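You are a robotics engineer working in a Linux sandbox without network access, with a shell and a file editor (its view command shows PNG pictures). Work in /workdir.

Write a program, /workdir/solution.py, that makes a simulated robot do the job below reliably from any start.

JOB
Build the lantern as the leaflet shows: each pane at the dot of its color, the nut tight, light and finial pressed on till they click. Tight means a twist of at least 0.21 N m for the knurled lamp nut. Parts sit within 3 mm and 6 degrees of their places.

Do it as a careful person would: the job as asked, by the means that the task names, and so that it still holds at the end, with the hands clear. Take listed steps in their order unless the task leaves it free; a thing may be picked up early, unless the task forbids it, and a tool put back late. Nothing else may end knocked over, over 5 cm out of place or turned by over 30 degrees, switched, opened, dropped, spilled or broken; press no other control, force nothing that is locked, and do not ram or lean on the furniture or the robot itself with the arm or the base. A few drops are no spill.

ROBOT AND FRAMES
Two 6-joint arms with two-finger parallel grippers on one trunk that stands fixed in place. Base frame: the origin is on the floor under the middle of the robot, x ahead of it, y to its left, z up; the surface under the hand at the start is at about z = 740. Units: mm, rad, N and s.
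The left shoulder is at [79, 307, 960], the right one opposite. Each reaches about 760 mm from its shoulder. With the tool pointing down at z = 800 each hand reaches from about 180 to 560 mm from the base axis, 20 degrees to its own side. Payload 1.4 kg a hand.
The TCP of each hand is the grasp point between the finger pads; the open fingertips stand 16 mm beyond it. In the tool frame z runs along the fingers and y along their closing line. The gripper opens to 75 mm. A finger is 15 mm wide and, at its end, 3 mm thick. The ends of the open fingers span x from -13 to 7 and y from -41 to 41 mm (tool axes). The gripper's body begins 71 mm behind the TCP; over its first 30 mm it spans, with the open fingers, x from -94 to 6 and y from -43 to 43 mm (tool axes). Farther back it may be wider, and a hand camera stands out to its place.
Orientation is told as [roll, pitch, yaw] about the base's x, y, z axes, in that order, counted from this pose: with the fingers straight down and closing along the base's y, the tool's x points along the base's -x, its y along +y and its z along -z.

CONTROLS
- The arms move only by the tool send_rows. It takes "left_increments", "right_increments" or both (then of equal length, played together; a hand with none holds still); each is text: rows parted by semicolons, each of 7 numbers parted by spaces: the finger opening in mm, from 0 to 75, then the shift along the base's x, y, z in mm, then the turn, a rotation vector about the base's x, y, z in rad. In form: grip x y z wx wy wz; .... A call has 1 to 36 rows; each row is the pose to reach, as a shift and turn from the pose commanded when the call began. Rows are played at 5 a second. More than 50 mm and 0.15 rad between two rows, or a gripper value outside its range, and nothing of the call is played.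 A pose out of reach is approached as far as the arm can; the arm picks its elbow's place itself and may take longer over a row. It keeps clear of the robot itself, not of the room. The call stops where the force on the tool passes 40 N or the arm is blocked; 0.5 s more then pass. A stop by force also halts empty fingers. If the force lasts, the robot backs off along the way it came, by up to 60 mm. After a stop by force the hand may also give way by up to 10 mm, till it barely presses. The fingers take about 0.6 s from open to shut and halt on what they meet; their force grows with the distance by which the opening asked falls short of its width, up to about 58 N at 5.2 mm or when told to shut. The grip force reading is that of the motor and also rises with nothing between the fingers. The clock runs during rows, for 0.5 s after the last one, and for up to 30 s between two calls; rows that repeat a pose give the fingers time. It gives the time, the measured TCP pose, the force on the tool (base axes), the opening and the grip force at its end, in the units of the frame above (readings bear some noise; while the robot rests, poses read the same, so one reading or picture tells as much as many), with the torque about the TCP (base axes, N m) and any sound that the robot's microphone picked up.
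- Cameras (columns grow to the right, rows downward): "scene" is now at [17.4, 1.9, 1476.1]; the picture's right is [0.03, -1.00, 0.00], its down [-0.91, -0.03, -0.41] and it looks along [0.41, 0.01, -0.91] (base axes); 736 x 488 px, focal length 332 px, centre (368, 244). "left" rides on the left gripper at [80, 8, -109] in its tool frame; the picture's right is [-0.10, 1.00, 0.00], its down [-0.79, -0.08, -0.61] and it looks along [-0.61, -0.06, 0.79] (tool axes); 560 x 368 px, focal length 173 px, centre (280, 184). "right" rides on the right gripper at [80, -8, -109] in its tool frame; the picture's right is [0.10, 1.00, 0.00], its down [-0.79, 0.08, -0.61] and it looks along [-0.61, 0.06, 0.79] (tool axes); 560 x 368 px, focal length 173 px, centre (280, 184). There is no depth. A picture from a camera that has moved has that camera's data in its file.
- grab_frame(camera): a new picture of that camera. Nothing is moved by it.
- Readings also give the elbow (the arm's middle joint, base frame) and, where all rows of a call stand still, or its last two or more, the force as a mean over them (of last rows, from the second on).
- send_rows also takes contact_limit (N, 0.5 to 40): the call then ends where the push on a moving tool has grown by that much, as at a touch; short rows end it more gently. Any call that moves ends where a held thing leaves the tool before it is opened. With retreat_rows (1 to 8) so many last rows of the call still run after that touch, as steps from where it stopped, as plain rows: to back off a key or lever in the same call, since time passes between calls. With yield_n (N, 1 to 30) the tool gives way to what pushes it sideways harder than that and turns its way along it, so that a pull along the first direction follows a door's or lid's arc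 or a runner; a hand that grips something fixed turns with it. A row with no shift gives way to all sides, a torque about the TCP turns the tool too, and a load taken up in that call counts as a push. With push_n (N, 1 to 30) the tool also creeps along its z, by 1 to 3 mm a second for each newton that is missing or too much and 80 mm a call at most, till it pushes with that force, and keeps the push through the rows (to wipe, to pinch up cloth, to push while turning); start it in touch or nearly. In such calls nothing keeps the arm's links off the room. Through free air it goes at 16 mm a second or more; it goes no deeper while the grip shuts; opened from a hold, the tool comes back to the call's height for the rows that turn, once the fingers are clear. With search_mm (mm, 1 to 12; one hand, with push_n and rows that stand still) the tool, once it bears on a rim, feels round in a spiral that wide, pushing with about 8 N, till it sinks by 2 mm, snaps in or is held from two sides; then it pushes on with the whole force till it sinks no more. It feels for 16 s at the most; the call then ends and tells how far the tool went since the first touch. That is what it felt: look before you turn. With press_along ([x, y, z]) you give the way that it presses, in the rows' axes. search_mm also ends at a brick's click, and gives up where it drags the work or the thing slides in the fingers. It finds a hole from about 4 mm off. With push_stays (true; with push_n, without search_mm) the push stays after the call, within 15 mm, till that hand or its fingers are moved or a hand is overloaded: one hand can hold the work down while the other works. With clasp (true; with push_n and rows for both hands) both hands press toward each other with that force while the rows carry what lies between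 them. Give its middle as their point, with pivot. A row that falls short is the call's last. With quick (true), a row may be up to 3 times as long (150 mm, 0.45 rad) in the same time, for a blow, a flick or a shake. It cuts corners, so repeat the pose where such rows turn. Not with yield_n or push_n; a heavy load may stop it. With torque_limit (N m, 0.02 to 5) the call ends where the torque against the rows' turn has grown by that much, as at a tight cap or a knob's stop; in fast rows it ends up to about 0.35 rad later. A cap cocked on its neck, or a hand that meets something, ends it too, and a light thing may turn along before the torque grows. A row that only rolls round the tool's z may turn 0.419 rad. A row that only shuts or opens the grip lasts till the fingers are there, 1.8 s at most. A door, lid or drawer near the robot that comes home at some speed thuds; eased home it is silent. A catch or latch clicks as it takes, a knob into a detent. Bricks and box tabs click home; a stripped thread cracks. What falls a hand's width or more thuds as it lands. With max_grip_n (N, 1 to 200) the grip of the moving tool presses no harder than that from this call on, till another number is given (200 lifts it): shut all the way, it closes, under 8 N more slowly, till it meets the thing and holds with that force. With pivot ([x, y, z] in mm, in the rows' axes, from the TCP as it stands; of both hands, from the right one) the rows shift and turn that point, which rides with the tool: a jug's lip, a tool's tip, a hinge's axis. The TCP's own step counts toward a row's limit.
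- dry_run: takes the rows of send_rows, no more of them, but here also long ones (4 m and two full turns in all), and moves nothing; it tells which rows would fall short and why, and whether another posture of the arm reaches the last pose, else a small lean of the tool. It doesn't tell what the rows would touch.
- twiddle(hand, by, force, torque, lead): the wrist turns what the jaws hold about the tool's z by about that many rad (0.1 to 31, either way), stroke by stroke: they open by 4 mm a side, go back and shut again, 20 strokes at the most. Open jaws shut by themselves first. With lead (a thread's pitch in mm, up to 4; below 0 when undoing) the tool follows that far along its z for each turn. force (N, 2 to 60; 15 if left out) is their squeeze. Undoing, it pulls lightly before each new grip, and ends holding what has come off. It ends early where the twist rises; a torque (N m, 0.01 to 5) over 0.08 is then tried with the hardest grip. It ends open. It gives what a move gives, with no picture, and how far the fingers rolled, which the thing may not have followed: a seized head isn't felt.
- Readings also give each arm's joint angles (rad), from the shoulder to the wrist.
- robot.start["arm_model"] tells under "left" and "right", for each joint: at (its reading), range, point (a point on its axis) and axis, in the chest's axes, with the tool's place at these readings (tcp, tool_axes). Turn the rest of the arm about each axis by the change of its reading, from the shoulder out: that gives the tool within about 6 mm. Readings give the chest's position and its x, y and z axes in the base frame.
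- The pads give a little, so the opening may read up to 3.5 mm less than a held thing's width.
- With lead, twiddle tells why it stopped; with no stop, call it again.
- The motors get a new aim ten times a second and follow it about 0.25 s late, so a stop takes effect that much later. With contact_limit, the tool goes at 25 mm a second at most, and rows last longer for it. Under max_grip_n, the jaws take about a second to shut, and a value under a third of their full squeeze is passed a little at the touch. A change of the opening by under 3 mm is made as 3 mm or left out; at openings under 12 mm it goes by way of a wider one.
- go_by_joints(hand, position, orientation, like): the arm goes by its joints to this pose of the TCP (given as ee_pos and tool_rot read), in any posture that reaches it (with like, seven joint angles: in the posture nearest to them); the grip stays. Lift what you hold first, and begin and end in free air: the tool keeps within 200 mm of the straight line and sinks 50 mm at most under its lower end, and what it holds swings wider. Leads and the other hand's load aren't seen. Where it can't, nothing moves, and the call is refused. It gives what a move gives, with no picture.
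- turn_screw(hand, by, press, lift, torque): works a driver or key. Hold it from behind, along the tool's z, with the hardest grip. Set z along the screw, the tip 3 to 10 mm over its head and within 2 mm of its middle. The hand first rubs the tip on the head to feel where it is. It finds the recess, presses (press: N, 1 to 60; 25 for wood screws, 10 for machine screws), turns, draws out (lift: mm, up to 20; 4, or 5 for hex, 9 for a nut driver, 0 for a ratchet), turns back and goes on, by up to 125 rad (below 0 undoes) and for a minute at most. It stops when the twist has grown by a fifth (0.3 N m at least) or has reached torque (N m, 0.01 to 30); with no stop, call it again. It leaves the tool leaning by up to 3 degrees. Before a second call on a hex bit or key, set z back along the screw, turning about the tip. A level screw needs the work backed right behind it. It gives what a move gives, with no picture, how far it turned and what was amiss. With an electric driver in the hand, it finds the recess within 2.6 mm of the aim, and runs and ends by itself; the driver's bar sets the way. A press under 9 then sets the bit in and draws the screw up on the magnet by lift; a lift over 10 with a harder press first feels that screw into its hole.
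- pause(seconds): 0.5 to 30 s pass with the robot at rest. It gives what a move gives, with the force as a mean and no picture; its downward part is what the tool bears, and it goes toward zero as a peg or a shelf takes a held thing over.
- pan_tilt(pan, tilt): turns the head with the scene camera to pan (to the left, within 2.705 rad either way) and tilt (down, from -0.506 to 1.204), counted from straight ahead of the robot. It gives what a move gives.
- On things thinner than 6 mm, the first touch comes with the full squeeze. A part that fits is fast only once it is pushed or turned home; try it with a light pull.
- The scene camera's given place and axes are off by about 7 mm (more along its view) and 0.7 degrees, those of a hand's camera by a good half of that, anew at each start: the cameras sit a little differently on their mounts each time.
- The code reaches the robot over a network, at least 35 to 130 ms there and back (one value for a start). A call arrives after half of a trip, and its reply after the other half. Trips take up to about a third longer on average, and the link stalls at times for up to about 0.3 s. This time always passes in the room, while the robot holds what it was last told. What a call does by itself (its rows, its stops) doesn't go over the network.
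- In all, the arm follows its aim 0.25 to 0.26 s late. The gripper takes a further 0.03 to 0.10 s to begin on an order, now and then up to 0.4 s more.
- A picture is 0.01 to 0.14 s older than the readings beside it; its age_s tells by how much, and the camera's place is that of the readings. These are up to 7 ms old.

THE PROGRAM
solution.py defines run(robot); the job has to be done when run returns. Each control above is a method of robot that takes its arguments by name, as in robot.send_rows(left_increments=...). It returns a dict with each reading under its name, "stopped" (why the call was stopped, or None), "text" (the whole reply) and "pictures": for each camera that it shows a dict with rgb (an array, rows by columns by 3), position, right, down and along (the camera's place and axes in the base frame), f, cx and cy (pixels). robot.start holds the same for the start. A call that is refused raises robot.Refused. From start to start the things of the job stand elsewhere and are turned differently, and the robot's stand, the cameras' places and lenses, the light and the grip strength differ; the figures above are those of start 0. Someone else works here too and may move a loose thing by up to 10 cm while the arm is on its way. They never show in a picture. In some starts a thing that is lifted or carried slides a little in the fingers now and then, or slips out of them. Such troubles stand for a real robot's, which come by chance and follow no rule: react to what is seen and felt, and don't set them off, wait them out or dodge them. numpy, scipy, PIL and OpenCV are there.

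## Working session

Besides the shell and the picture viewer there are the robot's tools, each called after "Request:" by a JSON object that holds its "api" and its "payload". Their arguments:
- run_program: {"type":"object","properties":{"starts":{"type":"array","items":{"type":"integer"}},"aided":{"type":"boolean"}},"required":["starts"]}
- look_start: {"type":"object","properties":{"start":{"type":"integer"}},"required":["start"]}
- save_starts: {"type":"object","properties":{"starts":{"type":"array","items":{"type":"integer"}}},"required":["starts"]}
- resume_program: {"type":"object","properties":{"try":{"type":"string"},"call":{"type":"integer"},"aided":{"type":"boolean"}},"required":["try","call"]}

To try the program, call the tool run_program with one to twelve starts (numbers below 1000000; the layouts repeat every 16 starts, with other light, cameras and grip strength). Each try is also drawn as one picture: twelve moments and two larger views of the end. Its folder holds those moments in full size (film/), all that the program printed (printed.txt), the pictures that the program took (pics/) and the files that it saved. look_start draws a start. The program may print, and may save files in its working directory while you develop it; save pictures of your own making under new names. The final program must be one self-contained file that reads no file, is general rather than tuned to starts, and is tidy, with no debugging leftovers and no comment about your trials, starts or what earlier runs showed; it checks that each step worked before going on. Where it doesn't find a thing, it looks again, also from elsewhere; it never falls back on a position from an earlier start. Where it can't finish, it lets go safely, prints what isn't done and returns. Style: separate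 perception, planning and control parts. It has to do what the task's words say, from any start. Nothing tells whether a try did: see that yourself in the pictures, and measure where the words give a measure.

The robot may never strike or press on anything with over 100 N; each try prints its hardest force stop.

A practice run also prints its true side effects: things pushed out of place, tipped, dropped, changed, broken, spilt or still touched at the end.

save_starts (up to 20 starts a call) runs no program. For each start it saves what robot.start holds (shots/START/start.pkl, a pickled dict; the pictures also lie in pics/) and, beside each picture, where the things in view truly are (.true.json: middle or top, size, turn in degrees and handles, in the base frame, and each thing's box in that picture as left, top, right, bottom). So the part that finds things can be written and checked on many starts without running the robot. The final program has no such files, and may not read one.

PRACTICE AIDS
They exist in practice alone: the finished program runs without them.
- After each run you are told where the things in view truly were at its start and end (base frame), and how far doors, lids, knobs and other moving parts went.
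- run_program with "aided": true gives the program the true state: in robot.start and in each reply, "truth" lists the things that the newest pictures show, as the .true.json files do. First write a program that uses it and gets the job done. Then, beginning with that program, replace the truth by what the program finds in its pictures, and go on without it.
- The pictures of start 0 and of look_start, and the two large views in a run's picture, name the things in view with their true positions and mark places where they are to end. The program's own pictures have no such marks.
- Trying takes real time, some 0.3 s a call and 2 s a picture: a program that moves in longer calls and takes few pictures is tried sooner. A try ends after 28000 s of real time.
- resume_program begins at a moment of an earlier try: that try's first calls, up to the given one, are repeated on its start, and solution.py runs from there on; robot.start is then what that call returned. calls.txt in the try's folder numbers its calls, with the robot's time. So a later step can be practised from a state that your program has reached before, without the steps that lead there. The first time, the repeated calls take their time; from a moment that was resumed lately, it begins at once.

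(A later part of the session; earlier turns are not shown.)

View /workdir/runs/018_start0/film.png

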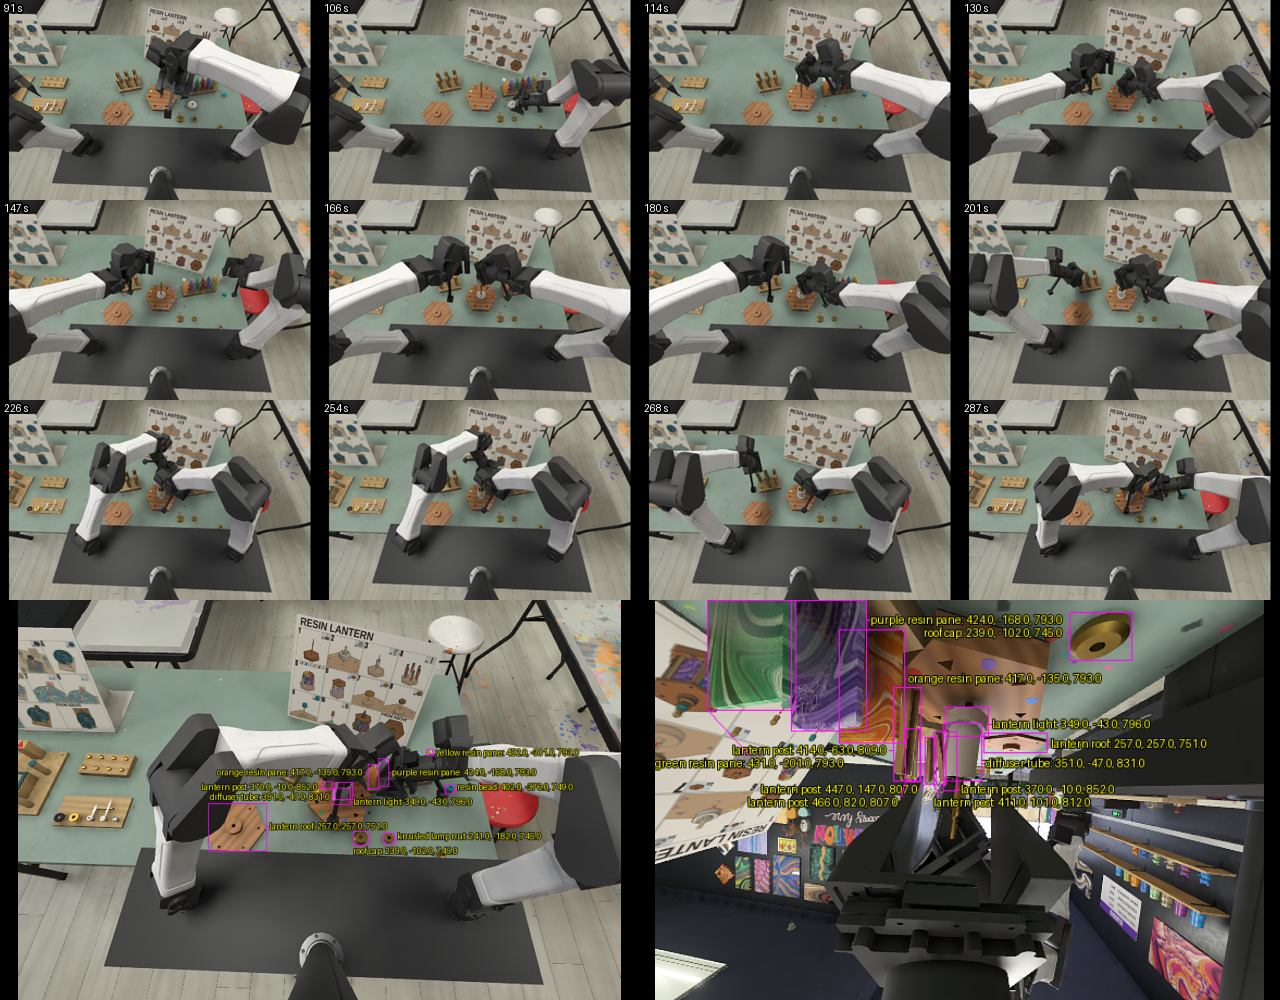

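```bash
cd /workdir; ls; ls dev; wc -l dev/*.py; cat dev/p1_geom.py dev/p2_arm.py
```

```text
dev
pics
runs
shots
solution.py
start0
tmp
__pycache__
geo.py
kin.py
lib.py
load.py
mont.py
p1_geom.py
p2_arm.py
p3_vision.py
p4_parts.py
p5_see.py
p6_plan.py
p7_control.py
rec.py
rig.py
x1.py
   71 dev/geo.py
   41 dev/kin.py
    3 dev/lib.py
    5 dev/load.py
   19 dev/mont.py
  235 dev/p1_geom.py
  195 dev/p2_arm.py
  156 dev/p3_vision.py
   93 dev/p4_parts.py
   98 dev/p5_see.py
  203 dev/p6_plan.py
  110 dev/p7_control.py
   28 dev/rec.py
   57 dev/rig.py
  171 dev/x1.py
 1485 total
import collections
import functools
import itertools
import math

import cv2
import numpy as np
from scipy.sparse.csgraph import dijkstra
from scipy.spatial import ConvexHull
from scipy.spatial.distance import cdist
from scipy.spatial.transform import Rotation

cv2.setNumThreads(1)


# =============================================================================
# Geometry. Poses are 4x4 matrices; lengths are mm, angles rad.
# =============================================================================

UP = np.array([0.0, 0.0, 1.0])
DEG = math.pi / 180


def rotation(vector):
    return cv2.Rodrigues(np.asarray(vector, float).reshape(3, 1))[0]


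def rotation_vector(matrix):
    return Rotation.from_matrix(matrix[:3, :3]).as_rotvec()


def frame(position=(0, 0, 0), turn=(0, 0, 0)):
    """A pose from a position and either a rotation vector or a matrix."""
    turn = np.asarray(turn, float)
    pose = np.eye(4)
    pose[:3, :3] = turn if turn.ndim == 2 else rotation(turn)
    pose[:3, 3] = position
    return pose


def upright(position, yaw=0.0):
    return frame(position, (0, 0, yaw))


def inverse(pose):
    return frame(-pose[:3, :3].T @ pose[:3, 3], pose[:3, :3].T)


def apply(pose, points):
    return np.asarray(points, float) @ pose[:3, :3].T + pose[:3, 3]


def shifted(pose, shift):
    return frame(pose[:3, 3] + shift, pose[:3, :3])


def nudged(pose, step):
    """The pose shifted and turned about its origin, both in the outer axes."""
    return frame(pose[:3, 3] + step[:3], rotation(step[3:6]) @ pose[:3, :3])


def turned_about(pose, point, turn):
    spin = rotation(turn)
    return frame(point - spin @ point, spin) @ pose


def difference(target, pose):
    """The step that nudges pose onto target."""
    return np.r_[target[:3, 3] - pose[:3, 3], rotation_vector(target[:3, :3] @ pose[:3, :3].T)]


def straight_line(start, end, spacing=5.0):
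    """Poses from start to end, both included."""
    step = difference(end, start)
    count = math.ceil(max(length(step[:3]), 150 * length(step[3:]), 1e-6) / spacing)
    return np.array([nudged(start, step * k / count) for k in range(count + 1)])


def unit(vector):
    vector = np.asarray(vector, float)
    return vector / np.maximum(np.linalg.norm(vector, axis=-1, keepdims=True), 1e-9)


def length(vector):
    return float(np.linalg.norm(vector))


def heading(angle):
    return np.array([math.cos(angle), math.sin(angle), 0.0])


def azimuth(vector):
    return math.atan2(vector[1], vector[0])


def wrap(angle, period=2 * math.pi):
    return (angle + period / 2) % period - period / 2


def yaw_of(pose):
    return azimuth(pose[:3, 0])


def lean_of(pose):
    return math.acos(np.clip(pose[2, 2], -1, 1))


def regular_polygon(radius, sides, phase=0.0, centre=(0, 0)):
    angles = phase + np.arange(sides) * 2 * math.pi / sides
    return np.c_[np.cos(angles), np.sin(angles)] * radius + centre[:2]


def at_height(outline, z):
    return np.c_[outline, np.full(len(outline), float(z))]


def nearest_rotation(matrix):
    u, _, vt = np.linalg.svd(matrix)
    return u @ vt


class Shape:
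    """A rigid thing: convex solids that hide and collide, and edges that show in pictures."""

    FACES = 20

    def __init__(self):
        self.points = np.zeros((0, 3))
        self.tangents = np.zeros((0, 3))
        self.solids = np.zeros((0, self.FACES, 4))
        self.corners = np.zeros((0, 3))
        self.cones = []

    def line(self, a, b, spacing=3.0):
        a, b = np.asarray(a, float), np.asarray(b, float)
        count = max(1, round(length(b - a) / spacing) - 1)
        along = np.arange(1, count + 1)[:, None] / (count + 1)
        return self._edge(a + along * (b - a), np.tile(unit(b - a), (count, 1)))

    def loop(self, corners, spacing=3.0):
        for a, b in zip(corners, np.roll(corners, -1, axis=0)):
            self.line(a, b, spacing)
        return self

    def circle(self, centre, radius, spacing=3.0):
        ring = at_height(regular_polygon(1.0, max(12, round(2 * math.pi * radius / spacing))), 0)
        return self._edge(ring * radius + centre, np.cross(UP, ring))

    def solid(self, corners):
        planes = np.unique(ConvexHull(corners).equations.round(5), axis=0)
        padded = np.tile([0.0, 0.0, 0.0, -1e6], (self.FACES, 1))
        padded[:len(planes)] = planes
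        self.solids = np.concatenate([self.solids, padded[None]])
        self.corners = np.vstack([self.corners, corners])
        return self

    def box(self, low, high):
        return self.solid(np.array(list(itertools.product(*zip(low, high))), float))

    def prism(self, outline, low, high, spacing=None):
        """An upright convex prism; its edges are used only if they are given a spacing."""
        bottom, top = at_height(outline, low), at_height(outline, high)
        if spacing:
            self.loop(bottom, spacing).loop(top, spacing)
            for a, b in zip(bottom, top):
                self.line(a, b, spacing)
        return self.solid(np.vstack([bottom, top]))

    def lathe(self, profile, spacing=3.0, centre=(0, 0), rims=True):
        """A body of revolution about z, from (radius, height) pairs going upward."""
        for (r0, z0), (r1, z1) in zip(profile, profile[1:]):
            if z1 > z0:
                self.cones.append((np.array([*centre, 0.0]), r0, z0, r1, z1, spacing))
                self.solid(np.vstack([at_height(regular_polygon(r, 16, centre=centre), z)
                                      for r, z in ((r0, z0), (r1, z1))]))
        for radius, z in profile if rims else ():
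            if radius > 2:
                self.circle((*centre, z), radius, spacing)
        return self

    def _edge(self, points, tangents):
        self.points = np.vstack([self.points, points])
        self.tangents = np.vstack([self.tangents, tangents])
        return self

    def edges_from(self, eye):
        """Points and tangents of the edges and contours seen from eye (own axes)."""
        points, tangents = [self.points], [self.tangents]
        for centre, r0, z0, r1, z1, spacing in self.cones:
            x, y, z = eye - centre
            cosine = (r0 + (r1 - r0) * (z - z0) / (z1 - z0)) / max(math.hypot(x, y), 1e-6)
            if abs(cosine) < 0.98:
                count = max(1, round(math.hypot(r1 - r0, z1 - z0) / spacing))
                along = (np.arange(count)[:, None] + 0.5) / count
                for side in (-1, 1):
                    out = heading(math.atan2(y, x) + side * math.acos(cosine))
                    a, b = centre + out * r0 + UP * z0, centre + out * r1 + UP * z1
                    points.append(a + along * (b - a))
                    tangents.append(np.tile(unit(b - a), (count, 1)))
        points, tangents = np.vstack(points), np.vstack(tangents)
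        seen = ~self.hides(points, eye, -0.1)
        return points[seen], tangents[seen]

    def hides(self, points, eye, margin):
        """Which points lie behind or inside the solids, grown by margin, as seen from eye."""
        if not len(self.solids) or not len(points):
            return np.zeros(len(points), bool)
        normals, offsets = self.solids[..., :3], self.solids[..., 3] - margin
        start = normals @ points.T + offsets[..., None]
        change = (normals @ eye + offsets)[..., None] - start
        change[np.abs(change) < 1e-9] = 1e-9
        crossing = -start / change
        enter = np.where(change < 0, crossing, 0.0).max(axis=1)
        leave = np.where(change > 0, crossing, 1.0).min(axis=1)
        return (np.maximum(enter, 0) < np.minimum(leave, 1)).any(axis=0)

    def clearance(self, points):
        """A lower bound of each point's distance from the solids."""
        return (self.solids[..., :3] @ points.T + self.solids[..., 3:]).max(axis=1).min(axis=0)

    def bounds(self):
        return self.corners.min(axis=0), self.corners.max(axis=0)

    def middle(self):
        return np.mean(self.bounds, axis=0)

    def balls(self):
        """Balls (x, y, z, radius) that roughly fill the shape."""
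        axes = [np.linspace(low + 2, high - 2, math.ceil((high - low) / 14) + 1) for low, high in zip(*self.bounds)]
        grid = np.unique(np.array(list(itertools.product(*axes))), axis=0)
        grid = grid[self.clearance(grid) < 3]
        return np.c_[grid, np.full(len(grid), 3.0)]


# =============================================================================
# Model of the robot. Its joints are turn, shoulder, elbow, wrist pitch, wrist yaw and roll.
# =============================================================================

SIDES = {"left": 1, "right": -1}
TOOL_DOWN = np.diag([-1.0, 1.0, -1.0])


def tool_pose(position, yaw=0.0, tilt=0.0):
    """The tool with its closing line level, pointing down and tilted toward the heading yaw."""
    return frame(position, rotation(UP * yaw) @ rotation((0, -tilt, 0)) @ TOOL_DOWN)


class Linkage:
    """Closed-form kinematics of one arm; every method takes stacks of poses or joints."""

    SHOULDER_OUT, UPPER, FORE, WRIST = 20.0, 264.0, (-60.0, 245.0), 74.0
    WRIST_TO_TCP = np.array([44.0, 0.0, 166.4])
    LOW = np.array([-2.55, -1.536, 0.035, -1.536, -1.536, -2.059])
    HIGH = np.array([2.55, 2.059, 3.054, 1.536, 1.536, 2.059])

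    def __init__(self, side, chest):
        self.root = np.asarray(chest, float) + (60.0, 300.0 * side, 0.0)

    def joints(self, poses, offsets=0.0):
        """Joint angles, and how far (rad) they are from the nearest limit; below 0 out of reach."""
        axes = poses[..., :3, :3]
        wrist = poses[..., :3, 3] - axes @ self.WRIST_TO_TCP - self.root
        turn = np.arctan2(wrist[..., 1], wrist[..., 0])
        out = np.stack([np.cos(turn), np.sin(turn), np.zeros_like(turn)], axis=-1)
        along = axes[..., 2]
        pitch = np.arctan2((along * out).sum(axis=-1), along[..., 2])
        pitch = np.where(pitch < -0.5, pitch + 2 * math.pi, pitch)
        yaw = np.arcsin(np.clip(np.cross(out, along)[..., 2], -1, 1))
        across = out * np.cos(pitch)[..., None] - UP * np.sin(pitch)[..., None]
        roll = np.arctan2(-(across * axes[..., 1]).sum(axis=-1), (across * axes[..., 0]).sum(axis=-1))
        u = np.hypot(wrist[..., 0], wrist[..., 1]) - self.SHOULDER_OUT - self.WRIST * np.sin(pitch)
        z = wrist[..., 2] - self.WRIST * np.cos(pitch)
        fore = math.hypot(*self.FORE)
        cosine = (u * u + z * z - self.UPPER ** 2 - fore ** 2) / (2 * self.UPPER * fore)
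        bend = np.arccos(np.clip(cosine, -1, 1))
        shoulder = np.arctan2(u, z) - np.arctan2(fore * np.sin(bend), self.UPPER + fore * np.cos(bend))
        elbow = bend - math.atan2(*self.FORE)
        angles = np.stack([turn, shoulder, elbow, pitch - shoulder - elbow, yaw, roll], axis=-1) - offsets
        margin = np.minimum(angles - self.LOW, self.HIGH - angles).min(axis=-1)
        return angles, np.minimum(margin, np.minimum(bend - 0.3, (1 - cosine) * 4))

    def chain(self, angles):
        """The tool's pose, and each joint's axis and a point on it."""
        turn, shoulder, elbow, wrist, yaw, roll = np.moveaxis(np.asarray(angles, float), -1, 0)[..., None]
        out = np.concatenate([np.cos(turn), np.sin(turn), np.zeros_like(turn)], axis=-1)
        side = np.cross(UP, out)

        def pitched(angle):
            return out * np.cos(angle) - UP * np.sin(angle), out * np.sin(angle) + UP * np.cos(angle)

        points = [self.root + 0 * out, self.root + self.SHOULDER_OUT * out]
        points.append(points[-1] + self.UPPER * pitched(shoulder)[1])
        across, along = pitched(shoulder + elbow)
        points.append(points[-1] + self.FORE[0] * across + self.FORE[1] * along)
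        across, along = pitched(shoulder + elbow + wrist)
        points += [points[-1] + self.WRIST * along] * 2
        z = along * np.cos(yaw) + side * np.sin(yaw)
        x = across * np.cos(roll) + np.cross(z, across) * np.sin(roll)
        poses = np.zeros(x.shape[:-1] + (4, 4))
        poses[..., :3, :3] = np.stack([x, np.cross(z, x), z], axis=-1)
        poses[..., :3, 3] = points[-1] + poses[..., :3, :3] @ self.WRIST_TO_TCP
        poses[..., 3, 3] = 1
        return poses, np.stack([UP + 0 * out, side, side, side, -across, z], axis=-2), np.stack(points, axis=-2)


class Calibration:
    """Where hand and camera truly are, given the readings; learnt from sightings of the base.

    Its values are six joint offsets, six joints' give under the arm's weight (rad per N m),
    the error of the camera's mount and the error of the arm's root.
    """

    MOUNTS = {1: frame((80, 7.7, -108.6), (-0.49664, -0.54734, 1.6017)),
              -1: frame((80, -7.7, -108.6), (-0.53356, -0.48354, 1.41522))}
    GIVE = np.array([0.0, 0.03, 0.06, 0.35, 0.7, 0.3]) * DEG
    SPREAD = np.r_[np.array([0.6, 0.6, 0.6, 2.5, 2.5, 2.5, 0.01, 0.03, 0.04, 0.15, 0.2, 0.2]) * DEG,
                   2.2, 2.2, 4.0, 0.004, 0.004, 0.004, 15, 15, 10, 0.01, 0.012, 0.015]
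    NOISE = np.array([0.5, 0.5, 0.5, 0.002, 0.002, 0.002])

    def __init__(self, side, chest):
        self.side, self.linkage = side, Linkage(side, chest)
        self.values = np.zeros(len(self.SPREAD))
        self.whitening = np.diag(1 / self.SPREAD)
        self.expected = self.values.copy()
        self.sightings = []

    def mount(self, values=None):
        values = self.values if values is None else values
        return self.MOUNTS[self.side] @ frame(values[12:15], values[15:18])

    def _root(self, values):
        return shifted(turned_about(np.eye(4), self.linkage.root, values[21:24]), values[18:21])

    def _weight_torques(self, angles):
        tool, axes, points = self.linkage.chain(angles)
        gripper = tool[..., :3, 3] + tool[..., :3, :3] @ (-40.0, 0.0, -95.0)
        centres = np.concatenate([(points[..., :5, :] + points[..., 1:, :]) / 2, gripper[..., None, :]], axis=-2)
        weights = np.triu(np.tile([0.0, 1.4, 1.0, 0.45, 0.4, 0.7], (6, 1))) * 9.81e-3
        levers = weights @ centres - weights.sum(axis=1)[:, None] * points
        return (axes * np.cross(UP, levers)).sum(axis=-1)

    def chain(self, angles, values=None):
        """The true pose of the tool and places of the joints at these joint readings."""
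        values = self.values if values is None else values
        bent = angles + values[:6] + (self.GIVE + values[6:12]) * self._weight_torques(angles)
        tool, _, points = self.linkage.chain(bent)
        root = self._root(values)
        return root @ tool, apply(root, points)

    def tool(self, angles):
        return self.chain(angles)[0]

    def joints(self, poses):
        """The joint readings that bring the tool to these true poses, and their margins."""
        angles, margin = self.linkage.joints(inverse(self._root(self.values)) @ poses, self.values[:6])
        return angles - (self.GIVE + self.values[6:12]) * self._weight_torques(angles), margin

    def set_mount(self, values, covariance):
        floor = np.diag([0.3, 0.3, 0.5, 0.002, 0.002, 0.002]) ** 2
        self.values[12:18] = self.expected[12:18] = values
        self.whitening[12:18, 12:18] = np.linalg.cholesky(np.linalg.inv(covariance + floor)).T

    def learn(self, angles, seen, true):
        """Take in that a thing at the pose true was seen at the pose seen in the camera."""
        self.sightings.append((angles, inverse(seen), true))
        angles, back, true = (np.array(column) for column in zip(*self.sightings))

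        def misses(values):
            error = np.linalg.inv(true) @ self.chain(angles, values)[0] @ self.mount(values) @ np.linalg.inv(back)
            return np.c_[error[:, :3, 3], Rotation.from_matrix(error[:, :3, :3]).as_rotvec()] / self.NOISE

        for _ in range(2):
            miss = misses(self.values)
            weights = 1 / np.sqrt(1 + (miss ** 2).sum(axis=1, keepdims=True) / 30)
            slopes = np.column_stack([((misses(self.values + step) - miss) * weights).ravel() / step.max()
                                      for step in np.diag(self.SPREAD * 1e-3)])
            wanted = np.r_[-(miss * weights).ravel(), self.whitening @ (self.expected - self.values)]
            self.values += np.linalg.lstsq(np.vstack([slopes, self.whitening]) * self.SPREAD, wanted,
                                           rcond=None)[0] * self.SPREAD


class Hand:
    """The gripper's form in the tool's axes."""

    OPEN = 75.0
    LEVELS = np.array([16, 8, 0, -10, -25, -40, -53])
    THICKNESS = {-1: np.array([2.4, 3.9, 5.3, 7.0, 13.1, 19.4, 24.8]),
                 1: np.array([2.2, 3.9, 5.5, 7.6, 14.4, 21.4, 25.6])}
    NEAR_EDGE = {-1: 6.0 + (16 - LEVELS) * 0.0014, 1: 6.0 - (16 - LEVELS) * 0.027}
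    FAR_EDGE = np.array([-6.6, -13.0, -19.8, -27.7, -39.9, -52.0, -63.0])

    @classmethod
    @functools.lru_cache(maxsize=64)
    def shape(cls, side, gap):
        """Solids that hide things, and the fingers' outline as the hand's own camera sees it."""
        shape = Shape()
        for finger in (-1, 1):
            way = finger * side
            back = np.c_[cls.NEAR_EDGE[finger], way * (gap / 2 + cls.THICKNESS[finger]), cls.LEVELS]
            face = np.c_[cls.NEAR_EDGE[finger], np.full(7, way * gap / 2), cls.LEVELS]
            far = np.c_[cls.FAR_EDGE, way * (gap / 2 + np.maximum(0, -cls.LEVELS) * 0.04), cls.LEVELS]
            for levels in ([0, 3], [3, 6]):
                shape.solid(np.vstack([back[levels], face[levels], far[levels]]))
            for k in range(6):
                shape.line(back[k], back[k + 1], 2.0)
            for k in range(4):
                shape.line(far[k], far[k + 1], 2.0)
            shape.line(face[0], back[0], 0.6)
        reach = max(43.0, gap / 2 + 27)
        shape.box((-76, -reach, -72), (9, reach, -53)).box((-94, -45, -101), (7, 45, -71))
        return shape.lathe([(33, -200), (33, -101)], centre=(-44, 0), rims=False)

    @classmethod
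    @functools.lru_cache(maxsize=64)
    def balls(cls, gap):
        """Balls (x, y, z, radius) that fill the hand."""
        balls = []
        for z, count in ((14.5, 3), (8, 3), (0, 4), (-9, 4), (-19, 4), (-31, 4), (-45, 3), (-60, 3)):
            radius = np.interp(-z, -cls.LEVELS, cls.THICKNESS[1]) / 2 + 0.5
            for x in np.linspace(7 - radius, np.interp(-z, -cls.LEVELS, cls.FAR_EDGE) + radius, count):
                balls += [(x, way * (gap / 2 + radius - 0.5), z, radius) for way in (-1, 1)]
        balls += [(x, y, -64, 12) for x in (-62, -34, -5) for y in (-32, -11, 11, 32)]
        balls += [(x, y, -85, 17) for x in (-80, -56, -32, -8) for y in (-30, -10, 10, 30)]
        balls += [(-44, 0, z, 35) for z in (-115, -140)]
        balls += [(x, y, z, 6) for x, z in ((-70, -59), (-88, -77)) for y in (-36, -20, -7, 0, 7, 20, 36)]
        balls += [(x, 0, -122, 12) for x in (5, 25, 45, 65)] + [(84, y, -116, 14) for y in (-9, 9)]
        return np.array(balls, float)
```

```bash
cd /workdir; cat dev/p3_vision.py dev/p4_parts.py dev/p5_see.py
```

```text
# =============================================================================
# Perception, part 1: pictures, and fitting shapes to their edges.
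# =============================================================================

class View:
    """A picture, with its lens and the best known pose of its camera (right, down, along)."""

    OPPONENT = np.array([[0.3, 0.55, 0.15], [0.75, -0.75, 0.0], [0.3, 0.3, -0.6]], np.float32)
    BINS = 12

    def __init__(self, picture):
        self.rgb = np.asarray(picture["rgb"], np.float32)
        self.focal = float(picture["f"])
        self.centre = np.array([picture["cx"], picture["cy"]]) - 0.5
        axes = np.column_stack([picture["right"], picture["down"], picture["along"]])
        self.told = frame(picture["position"], nearest_rotation(axes))
        self.pose = self.told
        self.size = np.array(self.rgb.shape[1::-1])
        self.gain = 120.0 / max(np.percentile(self.rgb[::4, ::4, 1], 70), 20.0)
        self.image = cv2.GaussianBlur(self.rgb @ self.OPPONENT.T * np.float32(self.gain), (0, 0), 0.5)
        self.blockers = []
        self._strength = None

    def pixels(self, local):
        return local[..., :2] / np.maximum(local[..., 2:], 1.0) * self.focal + self.centre

    def project(self, points):
        return self.pixels(apply(inverse(self.pose), points))

    def rays(self, pixels):
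        slope = (np.asarray(pixels, float) - self.centre) / self.focal
        return np.concatenate([slope, np.ones_like(slope[..., :1])], axis=-1) @ self.pose[:3, :3].T

    def on_plane(self, pixels, z):
        rays = self.rays(pixels)
        return self.pose[:3, 3] + rays * (z - self.pose[2, 3]) / np.minimum(rays[..., 2:], -1e-3)

    def inside(self, pixels, border=3):
        return np.all((pixels > border) & (pixels < self.size - 1 - border), axis=-1)

    def sample(self, image, pixels):
        grid = np.asarray(pixels, np.float32).reshape(-1, pixels.shape[-2], 2)
        values = cv2.remap(image, grid, None, cv2.INTER_LINEAR, borderMode=cv2.BORDER_REPLICATE)
        return values.reshape(pixels.shape[:-1] + image.shape[2:])

    def blocked(self, local):
        """Which points (camera axes) are out of the picture or behind the robot's own hands."""
        hidden = ~self.inside(self.pixels(local)) | (local[:, 2] < 15)
        for shape, in_camera, margin in self.blockers:
            back = inverse(in_camera)
            hidden |= shape.hides(apply(back, local), back[:3, 3], margin)
        return hidden

    def edges(self, shape, in_camera, others=()):
        """The shape's visible edge points and tangents; others are (shape, pose in camera)."""
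        points, tangents = shape.edges_from(inverse(in_camera)[:3, 3])
        local = apply(in_camera, points)
        seen = ~self.blocked(local)
        for other, other_in_camera in others:
            back = inverse(other_in_camera)
            seen[seen] = ~other.hides(apply(back, local[seen]), back[:3, 3], 0.8)
        return points[seen], tangents[seen]

    def normals(self, local, tangents):
        along = tangents[..., :2] * local[..., 2:] - local[..., :2] * tangents[..., 2:]
        return unit(along[..., ::-1] * [-1, 1])

    def find_edges(self, pixels, normals, reach):
        """Offsets along the normals to the likeliest edges, and how clear each is (0 to 1)."""
        steps = np.arange(-math.ceil(reach * 2) - 2, math.ceil(reach * 2) + 3) * 0.5
        across = pixels[:, None] + normals[:, None] * steps[:, None]
        side = (normals[:, ::-1] * [0.7, -0.7])[:, None]
        profile = sum(self.sample(self.image, across + side * k) for k in (-1, 0, 1)) / 3
        slope = np.linalg.norm(profile[:, 2:] - profile[:, :-2], axis=2)
        before, here, after = slope[:, :-2], slope[:, 1:-1], slope[:, 2:]
        offsets = steps[2:-2] + 0.25 * (before - after) / np.minimum(before + after - 2 * here, -1e-3)
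        clarity = np.where((here >= before) & (here > after), here ** 2 / (here ** 2 + 10.0 ** 2), 0)
        best = np.argmax(clarity * here ** 0.25 * np.exp(-(steps[2:-2] / reach) ** 2), axis=1)
        rows = np.arange(len(pixels))
        return np.clip(offsets[rows, best], -reach - 1, reach + 1), clarity[rows, best]

    @property
    def strength(self):
        """For each edge direction, a map of how well an edge of that direction shows."""
        if self._strength is None:
            gx = cv2.Sobel(self.image, cv2.CV_32F, 1, 0, scale=1 / 8)
            gy = cv2.Sobel(self.image, cv2.CV_32F, 0, 1, scale=1 / 8)
            ones = np.ones(3, np.float32)
            xx, yy, xy = (gx * gx) @ ones, (gy * gy) @ ones, (gx * gy) @ ones
            scale = 1 / (xx + yy + 7.0 ** 2)
            cosine, sine = (xx - yy) * scale, 2 * xy * scale
            self._strength = np.stack([
                cv2.GaussianBlur(cosine * math.cos(a) + sine * math.sin(a), (0, 0), 0.8)
                for a in np.arange(self.BINS) * 2 * math.pi / self.BINS])
        return self._strength

    def match(self, points, tangents, in_camera):
        """Mean edge strength under the given edge points, for each of many poses (n x 4 x 4)."""
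        axes = in_camera[:, :3, :3].transpose(0, 2, 1)
        local = points @ axes + in_camera[:, None, :3, 3]
        normals = self.normals(local, tangents @ axes)
        bins = np.rint(np.arctan2(normals[..., 1], normals[..., 0]) * self.BINS / math.pi).astype(int)
        pixels = np.clip(np.rint(self.pixels(local)).astype(int), 0, self.size - 1)
        return self.strength[bins % self.BINS, pixels[..., 1], pixels[..., 0]].mean(axis=1)


class Fit:
    """The outcome of fit_edges: parameters, their covariance, and per sighting its support."""

    def __init__(self, values, covariance, support, counts):
        self.values, self.covariance = values, covariance
        self.support, self.counts = support, counts
        self.spread = np.sqrt(np.diag(covariance))


def fit_edges(sightings, poses, spread, start=None, reaches=(4, 2.5, 1.5, 1.2)):
    """Adjust parameters till the shapes' edges lie on edges in the pictures.

    sightings are (view, shape, others), where others are (shape, pose in the base frame) that
    may hide it; poses(values) gives each sighting's pose in its camera; spread is the prior
    standard deviation of each parameter about zero.
    """
    spread = np.asarray(spread, float)
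    values = np.zeros(len(spread)) if start is None else np.array(start, float)
    pixel_noise = 0.6
    for reach in reaches:
        found = []
        for (view, shape, others), in_camera in zip(sightings, poses(values)):
            back = inverse(view.pose)
            points, tangents = view.edges(shape, in_camera, [(s, back @ p) for s, p in others])
            local = apply(in_camera, points)
            pixels, normals = view.pixels(local), view.normals(local, tangents @ in_camera[:3, :3].T)
            offsets, clarity = view.find_edges(pixels, normals, reach) if len(points) else ([], [])
            found.append((view, points, normals, (pixels * normals).sum(axis=1) + offsets, clarity))

        def misses(trial):
            return np.concatenate([
                (view.pixels(apply(in_camera, points)) * normals).sum(axis=1) - lines
                for (view, points, normals, lines, _), in_camera in zip(found, poses(trial))])

        clarity = np.concatenate([entry[4] for entry in found])
        miss = misses(values)
        slopes = np.column_stack([(misses(values + step) - miss) / 1e-3 for step in np.diag(spread * 1e-3)])
        scaled = values / spread
        for width in (0.5 * reach, 0.35 * reach, 0.3 * reach):
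            weights = clarity / (1 + (miss / width) ** 2) ** 2 / pixel_noise ** 2
            information = slopes.T @ (slopes * weights[:, None]) + np.eye(len(spread))
            step = -np.linalg.solve(information, slopes.T @ (weights * miss) + scaled)
            scaled, miss = scaled + step, miss + slopes @ step
        values = scaled * spread
    counts = [len(entry[1]) for entry in found]
    hits = np.split(clarity * (np.abs(miss) < 0.7), np.cumsum(counts)[:-1])
    return Fit(values, np.linalg.inv(information) * np.outer(spread, spread),
               [float(h.mean()) if len(h) else 0.0 for h in hits], counts)


# =============================================================================
# The kit. A part's origin is on its axis, on the face it rests on; the base's is on its top.
# =============================================================================

TABLE = 740.0
BASE_TOP = TABLE + 22
THREAD_TOP, ROD_TIP = 138.0, 168.5
POST_RING, DOT_RING = 68.0, 72.0
POST_HEIGHT, TENON = 96.0, 16.0
PANE_WIDTH, PANE_HEIGHT = 57.0, 95.0


def rectangle(half_x, half_y):
    return np.array([(half_x, half_y), (-half_x, half_y), (-half_x, -half_y), (half_x, -half_y)])


def ring_shape(profile, bore, spacing=3.0):
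    return Shape().lathe(profile, spacing).circle((0, 0, 0), bore, spacing).circle((0, 0, profile[-1][1]), bore, spacing)


def base_shape():
    shape = Shape().prism(regular_polygon(95, 6, 30 * DEG), TABLE - BASE_TOP, 0, 6)
    for k in range(6):
        corner = (30 + 60 * k) * DEG
        shape.loop(at_height(regular_polygon(8.25, 3, corner + math.pi, heading(corner) * POST_RING), 0))
        shape.circle(heading(60 * k * DEG) * DOT_RING, 6.4)
    shape.lathe([(4.7, 0), (4.7, THREAD_TOP)], 5, rims=False)
    return shape.lathe([(2.8, THREAD_TOP), (2.8, ROD_TIP - 1)], 2.5, rims=False).circle((0, 0, ROD_TIP - 1), 2.8)


def post_shape():
    """A hexagonal bar with a groove in every other face (one faces x), a pin and a tenon."""
    shape = Shape()
    half = np.array([(5.05, 2.65), (9.53, 2.65), (9.53, 5.5)])
    thirds = [rotation(UP * k * 120 * DEG)[:2, :2] for k in range(3)]
    wing = np.vstack([half, (half * (1, -1))[::-1] @ thirds[1].T])
    outline = np.vstack([wing @ third.T for third in thirds])
    for third in thirds:
        shape.prism(wing @ third.T, 0, POST_HEIGHT)
    shape.prism(outline[[0, 5, 6, 11, 12, 17]], 0, POST_HEIGHT)
    shape.loop(at_height(outline, 0), 1.7).loop(at_height(outline, POST_HEIGHT), 1.7)
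    for k, corner in enumerate(outline):
        if k % 6 not in (0, 5):
            shape.line((*corner, 0), (*corner, POST_HEIGHT), 7)
    shape.lathe([(3, POST_HEIGHT), (3, POST_HEIGHT + 2.5), (1, POST_HEIGHT + 8.5)], 1.7, rims=False)
    shape.prism(regular_polygon(8.4, 3, math.pi), 3 - TENON, 0, 1.7)
    tip = at_height(regular_polygon(6.0, 3, math.pi), -TENON)
    return shape.loop(tip, 1.7).solid(np.vstack([tip, at_height(regular_polygon(8.4, 3, math.pi), 3 - TENON)]))


def roof_shape():
    shape = Shape().prism(regular_polygon(88, 6), 0, 7.5, 6).lathe([(22, 7.5), (22, 22)])
    for centre in regular_polygon(POST_RING, 6):
        shape.circle((*centre, 0), 3.8).circle((*centre, 7.5), 3.8)
    return shape.circle((0, 0, 0), 5.2).circle((0, 0, 22), 5.2)


def finial_shape():
    shape = Shape().lathe([(7.7, 0), (7.7, 8.7), (4.8, 11.9), (8.7, 17.1), (8.7, 21.7), (1.2, 33.2)], 1.7, rims=False)
    return shape.circle((0, 0, 0), 7.7, 1.7).circle((0, 0, 8.7), 7.7, 1.7).circle((0, 0, 0), 3.0, 1.7)


SHAPES = {
    "base": base_shape(),
    "light": ring_shape([(24.6, 0), (24.6, 15.5), (14, 15.5), (14, 22)], 5.1),
    "tube": ring_shape([(19, 0), (19, 60)], 15.5),
    "post": post_shape(),
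    "pane": Shape().prism(rectangle(PANE_WIDTH / 2, 2), 0, PANE_HEIGHT, 3),
    "roof": roof_shape(),
    "cap": ring_shape([(20, 0), (20, 5), (15, 10)], 5.0),
    "nut": ring_shape([(13.6, 0), (13.6, 10)], 4.9, 2.0),
    "bead": ring_shape([(9, 0), (12, 3), (12, 15), (9, 18)], 3.1, 2.0),
    "finial": finial_shape(),
    "post rack": Shape().prism(rectangle(70, 46), 0, 23.3, 5),
    "pane rack": Shape().prism(rectangle(40, 105), 0, 24, 5),
}
BASE = SHAPES["base"]

# width and heights of the grip, the tilt the tool likes best, squeeze (N), turns that map the part on itself
Handling = collections.namedtuple("Handling", "width heights tilt squeeze turns")
HANDLING = {
    "light": Handling(49.0, (16.0,), 55, 58, 24),
    "tube": Handling(38.0, (50.0,), 60, 15, 24),
    "post": Handling(19.0, (68.0,), 35, 58, 3),
    "pane": Handling(4.0, (76.0,), 35, 58, 2),
    "roof": Handling(44.0, (17.5,), 30, 58, 24),
    "cap": Handling(40.0, (8.0,), 20, 40, 24),
    "nut": Handling(27.2, (9.5,), 20, 40, 24),
    "bead": Handling(24.0, (11.0,), 25, 40, 24),
    "finial": Handling(15.4, (8.0,), 80, 40, 24),
}


# =============================================================================
# Perception, part 2: where things stand, and how a part lies in the hand.
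# =============================================================================

def may_hide(view, thing, things):
    """(shape, pose) of those things that might stand between the camera and the thing."""
    eye, found = view.pose[:3, 3], []
    for other in things:
        lines = np.array([thing.middle, other.middle]) - eye
        distances = np.linalg.norm(lines, axis=1)
        sizes = np.array([length(each.shape.bounds[1] - each.shape.middle) for each in (thing, other)])
        apart = math.acos(np.clip(unit(lines[0]) @ unit(lines[1]), -1, 1))
        if other is not thing and apart < np.arcsin(np.minimum(sizes / distances, 1)).sum():
            found.append((other.shape, other.pose))
    return found


def best_guess(view, shape, poses, others=()):
    """Of many like poses, the one whose edges show best in the view."""
    back = inverse(view.pose)
    points, tangents = view.edges(shape, back @ poses[len(poses) // 2], [(s, back @ p) for s, p in others])
    if len(points) < 8:
        return poses[len(poses) // 2]
    every = max(1, len(points) // 120)
    scores = [view.match(points[::every], tangents[::every], back @ part)
              for part in np.array_split(poses, len(poses) // 1000 + 1)]
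    return poses[np.argmax(np.concatenate(scores))]


def poses_about(pose, radius, spacing, turns=((0, 0, 0),), axes=(0, 1)):
    """The pose shifted over a grid along two of the outer axes, at each of the given turns."""
    line = np.arange(-round(radius / spacing), round(radius / spacing) + 1) * spacing
    shifts = np.zeros((len(line) ** 2, 4, 4))
    shifts[:, list(axes), 3] = list(itertools.product(line, line))
    return np.concatenate([frame(pose[:3, 3], rotation(turn) @ pose[:3, :3]) + shifts for turn in turns])


def locate(views, thing, things, radius=6.0, turn=0.0, spread=(4, 4, 0.7, 0.003, 0.003, 0.1)):
    """Look for a standing thing close to where it is believed to be; gives its pose and the fit."""
    sightings = [(view, thing.shape, may_hide(view, thing, things)) for view in views]
    turns = np.linspace(-turn, turn, 2 * math.ceil(turn / (5 * DEG)) + 1)[:, None] * UP
    spacing = max(0.8, length(thing.middle - views[0].pose[:3, 3]) / views[0].focal)
    guess = best_guess(views[0], thing.shape, poses_about(thing.pose, radius, spacing, turns), sightings[0][2])
    fit = fit_edges(sightings, lambda step: [inverse(view.pose) @ nudged(guess, step) for view in views],
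                    spread, reaches=(2.5, 1.8, 1.3, 1.2))
    return nudged(guess, fit.values), fit


def register(view, landmarks, things, sweep=2.0 * DEG):
    """Correct the view's pose by things whose places are known."""
    back = inverse(view.pose)
    sightings = [(view, mark.shape, may_hide(view, mark, things)) for mark in landmarks]
    edges = [view.edges(shape, back @ mark.pose, [(s, back @ p) for s, p in others])
             for mark, (_, shape, others) in zip(landmarks, sightings)]
    points = np.vstack([apply(mark.pose, edge[0]) for mark, edge in zip(landmarks, edges)])
    tangents = np.vstack([edge[1] @ mark.pose[:3, :3].T for mark, edge in zip(landmarks, edges)])
    if len(points) < 30:
        return 0.0
    turns = np.arange(-sweep, sweep, 0.8 / view.focal)
    backs = np.array([frame(turn=(a, b, 0)) @ back for a in turns for b in turns])
    every = max(1, len(points) // 150)
    guess = inverse(backs[np.argmax(view.match(points[::every], tangents[::every], backs))])
    fit = fit_edges(sightings, lambda step: [inverse(nudged(guess, step)) @ mark.pose for mark in landmarks],
                    (2, 2, 2, 0.012, 0.012, 0.012), reaches=(2.5, 1.8, 1.3))
    view.pose = nudged(guess, fit.values)
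    return float(np.average(fit.support, weights=np.add(fit.counts, 1e-6)))


def fit_load(views, thing, in_tool, mount, landmarks, things, spread=(2.5, 0.5, 2.5, 0.015, 0.06, 0.015)):
    """Fit a held thing and the landmarks about it in the holder's view (the first) and in others.

    Gives the thing's pose in the tool, the pose of that tool among the landmarks, and the fit.
    """
    tool = views[0].pose @ inverse(mount)
    if len(views) > 1:
        ray = unit(apply(tool @ in_tool, thing.shape.middle) - views[0].pose[:3, 3])
        along = np.array([shifted(tool @ in_tool, ray * step) for step in np.arange(-5, 5.1, 0.5)])
        in_tool = inverse(tool) @ best_guess(views[1], thing.shape, along)
    held = Thing(thing.kind, tool @ in_tool)
    sightings = [(view, thing.shape, may_hide(view, held, things)) for view in views]
    sightings += [(view, mark.shape, may_hide(view, mark, things + [held])) for view in views for mark in landmarks]

    def cameras(values):
        return [nudged(view.pose, step) for view, step in zip(views, values[6:].reshape(-1, 6))]

    def grasp(values):
        return turned_about(shifted(in_tool, values[:3]), Grip.PINCH, values[3:6])

    def poses(values):
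        backs = [inverse(camera) for camera in cameras(values)]
        pose = inverse(mount @ backs[0]) @ grasp(values)
        return [back @ pose for back in backs] + [back @ mark.pose for back in backs for mark in landmarks]

    camera_spread = np.array([1.0, 1.0, 1.0, 0.005, 0.005, 0.005]) * (1.0 if landmarks else 0.01)
    fit = fit_edges(sightings, poses, np.r_[spread, np.tile(camera_spread, len(views))], reaches=(2.5, 1.8, 1.3, 1.2))
    return grasp(fit.values), cameras(fit.values)[0] @ inverse(mount), fit
```

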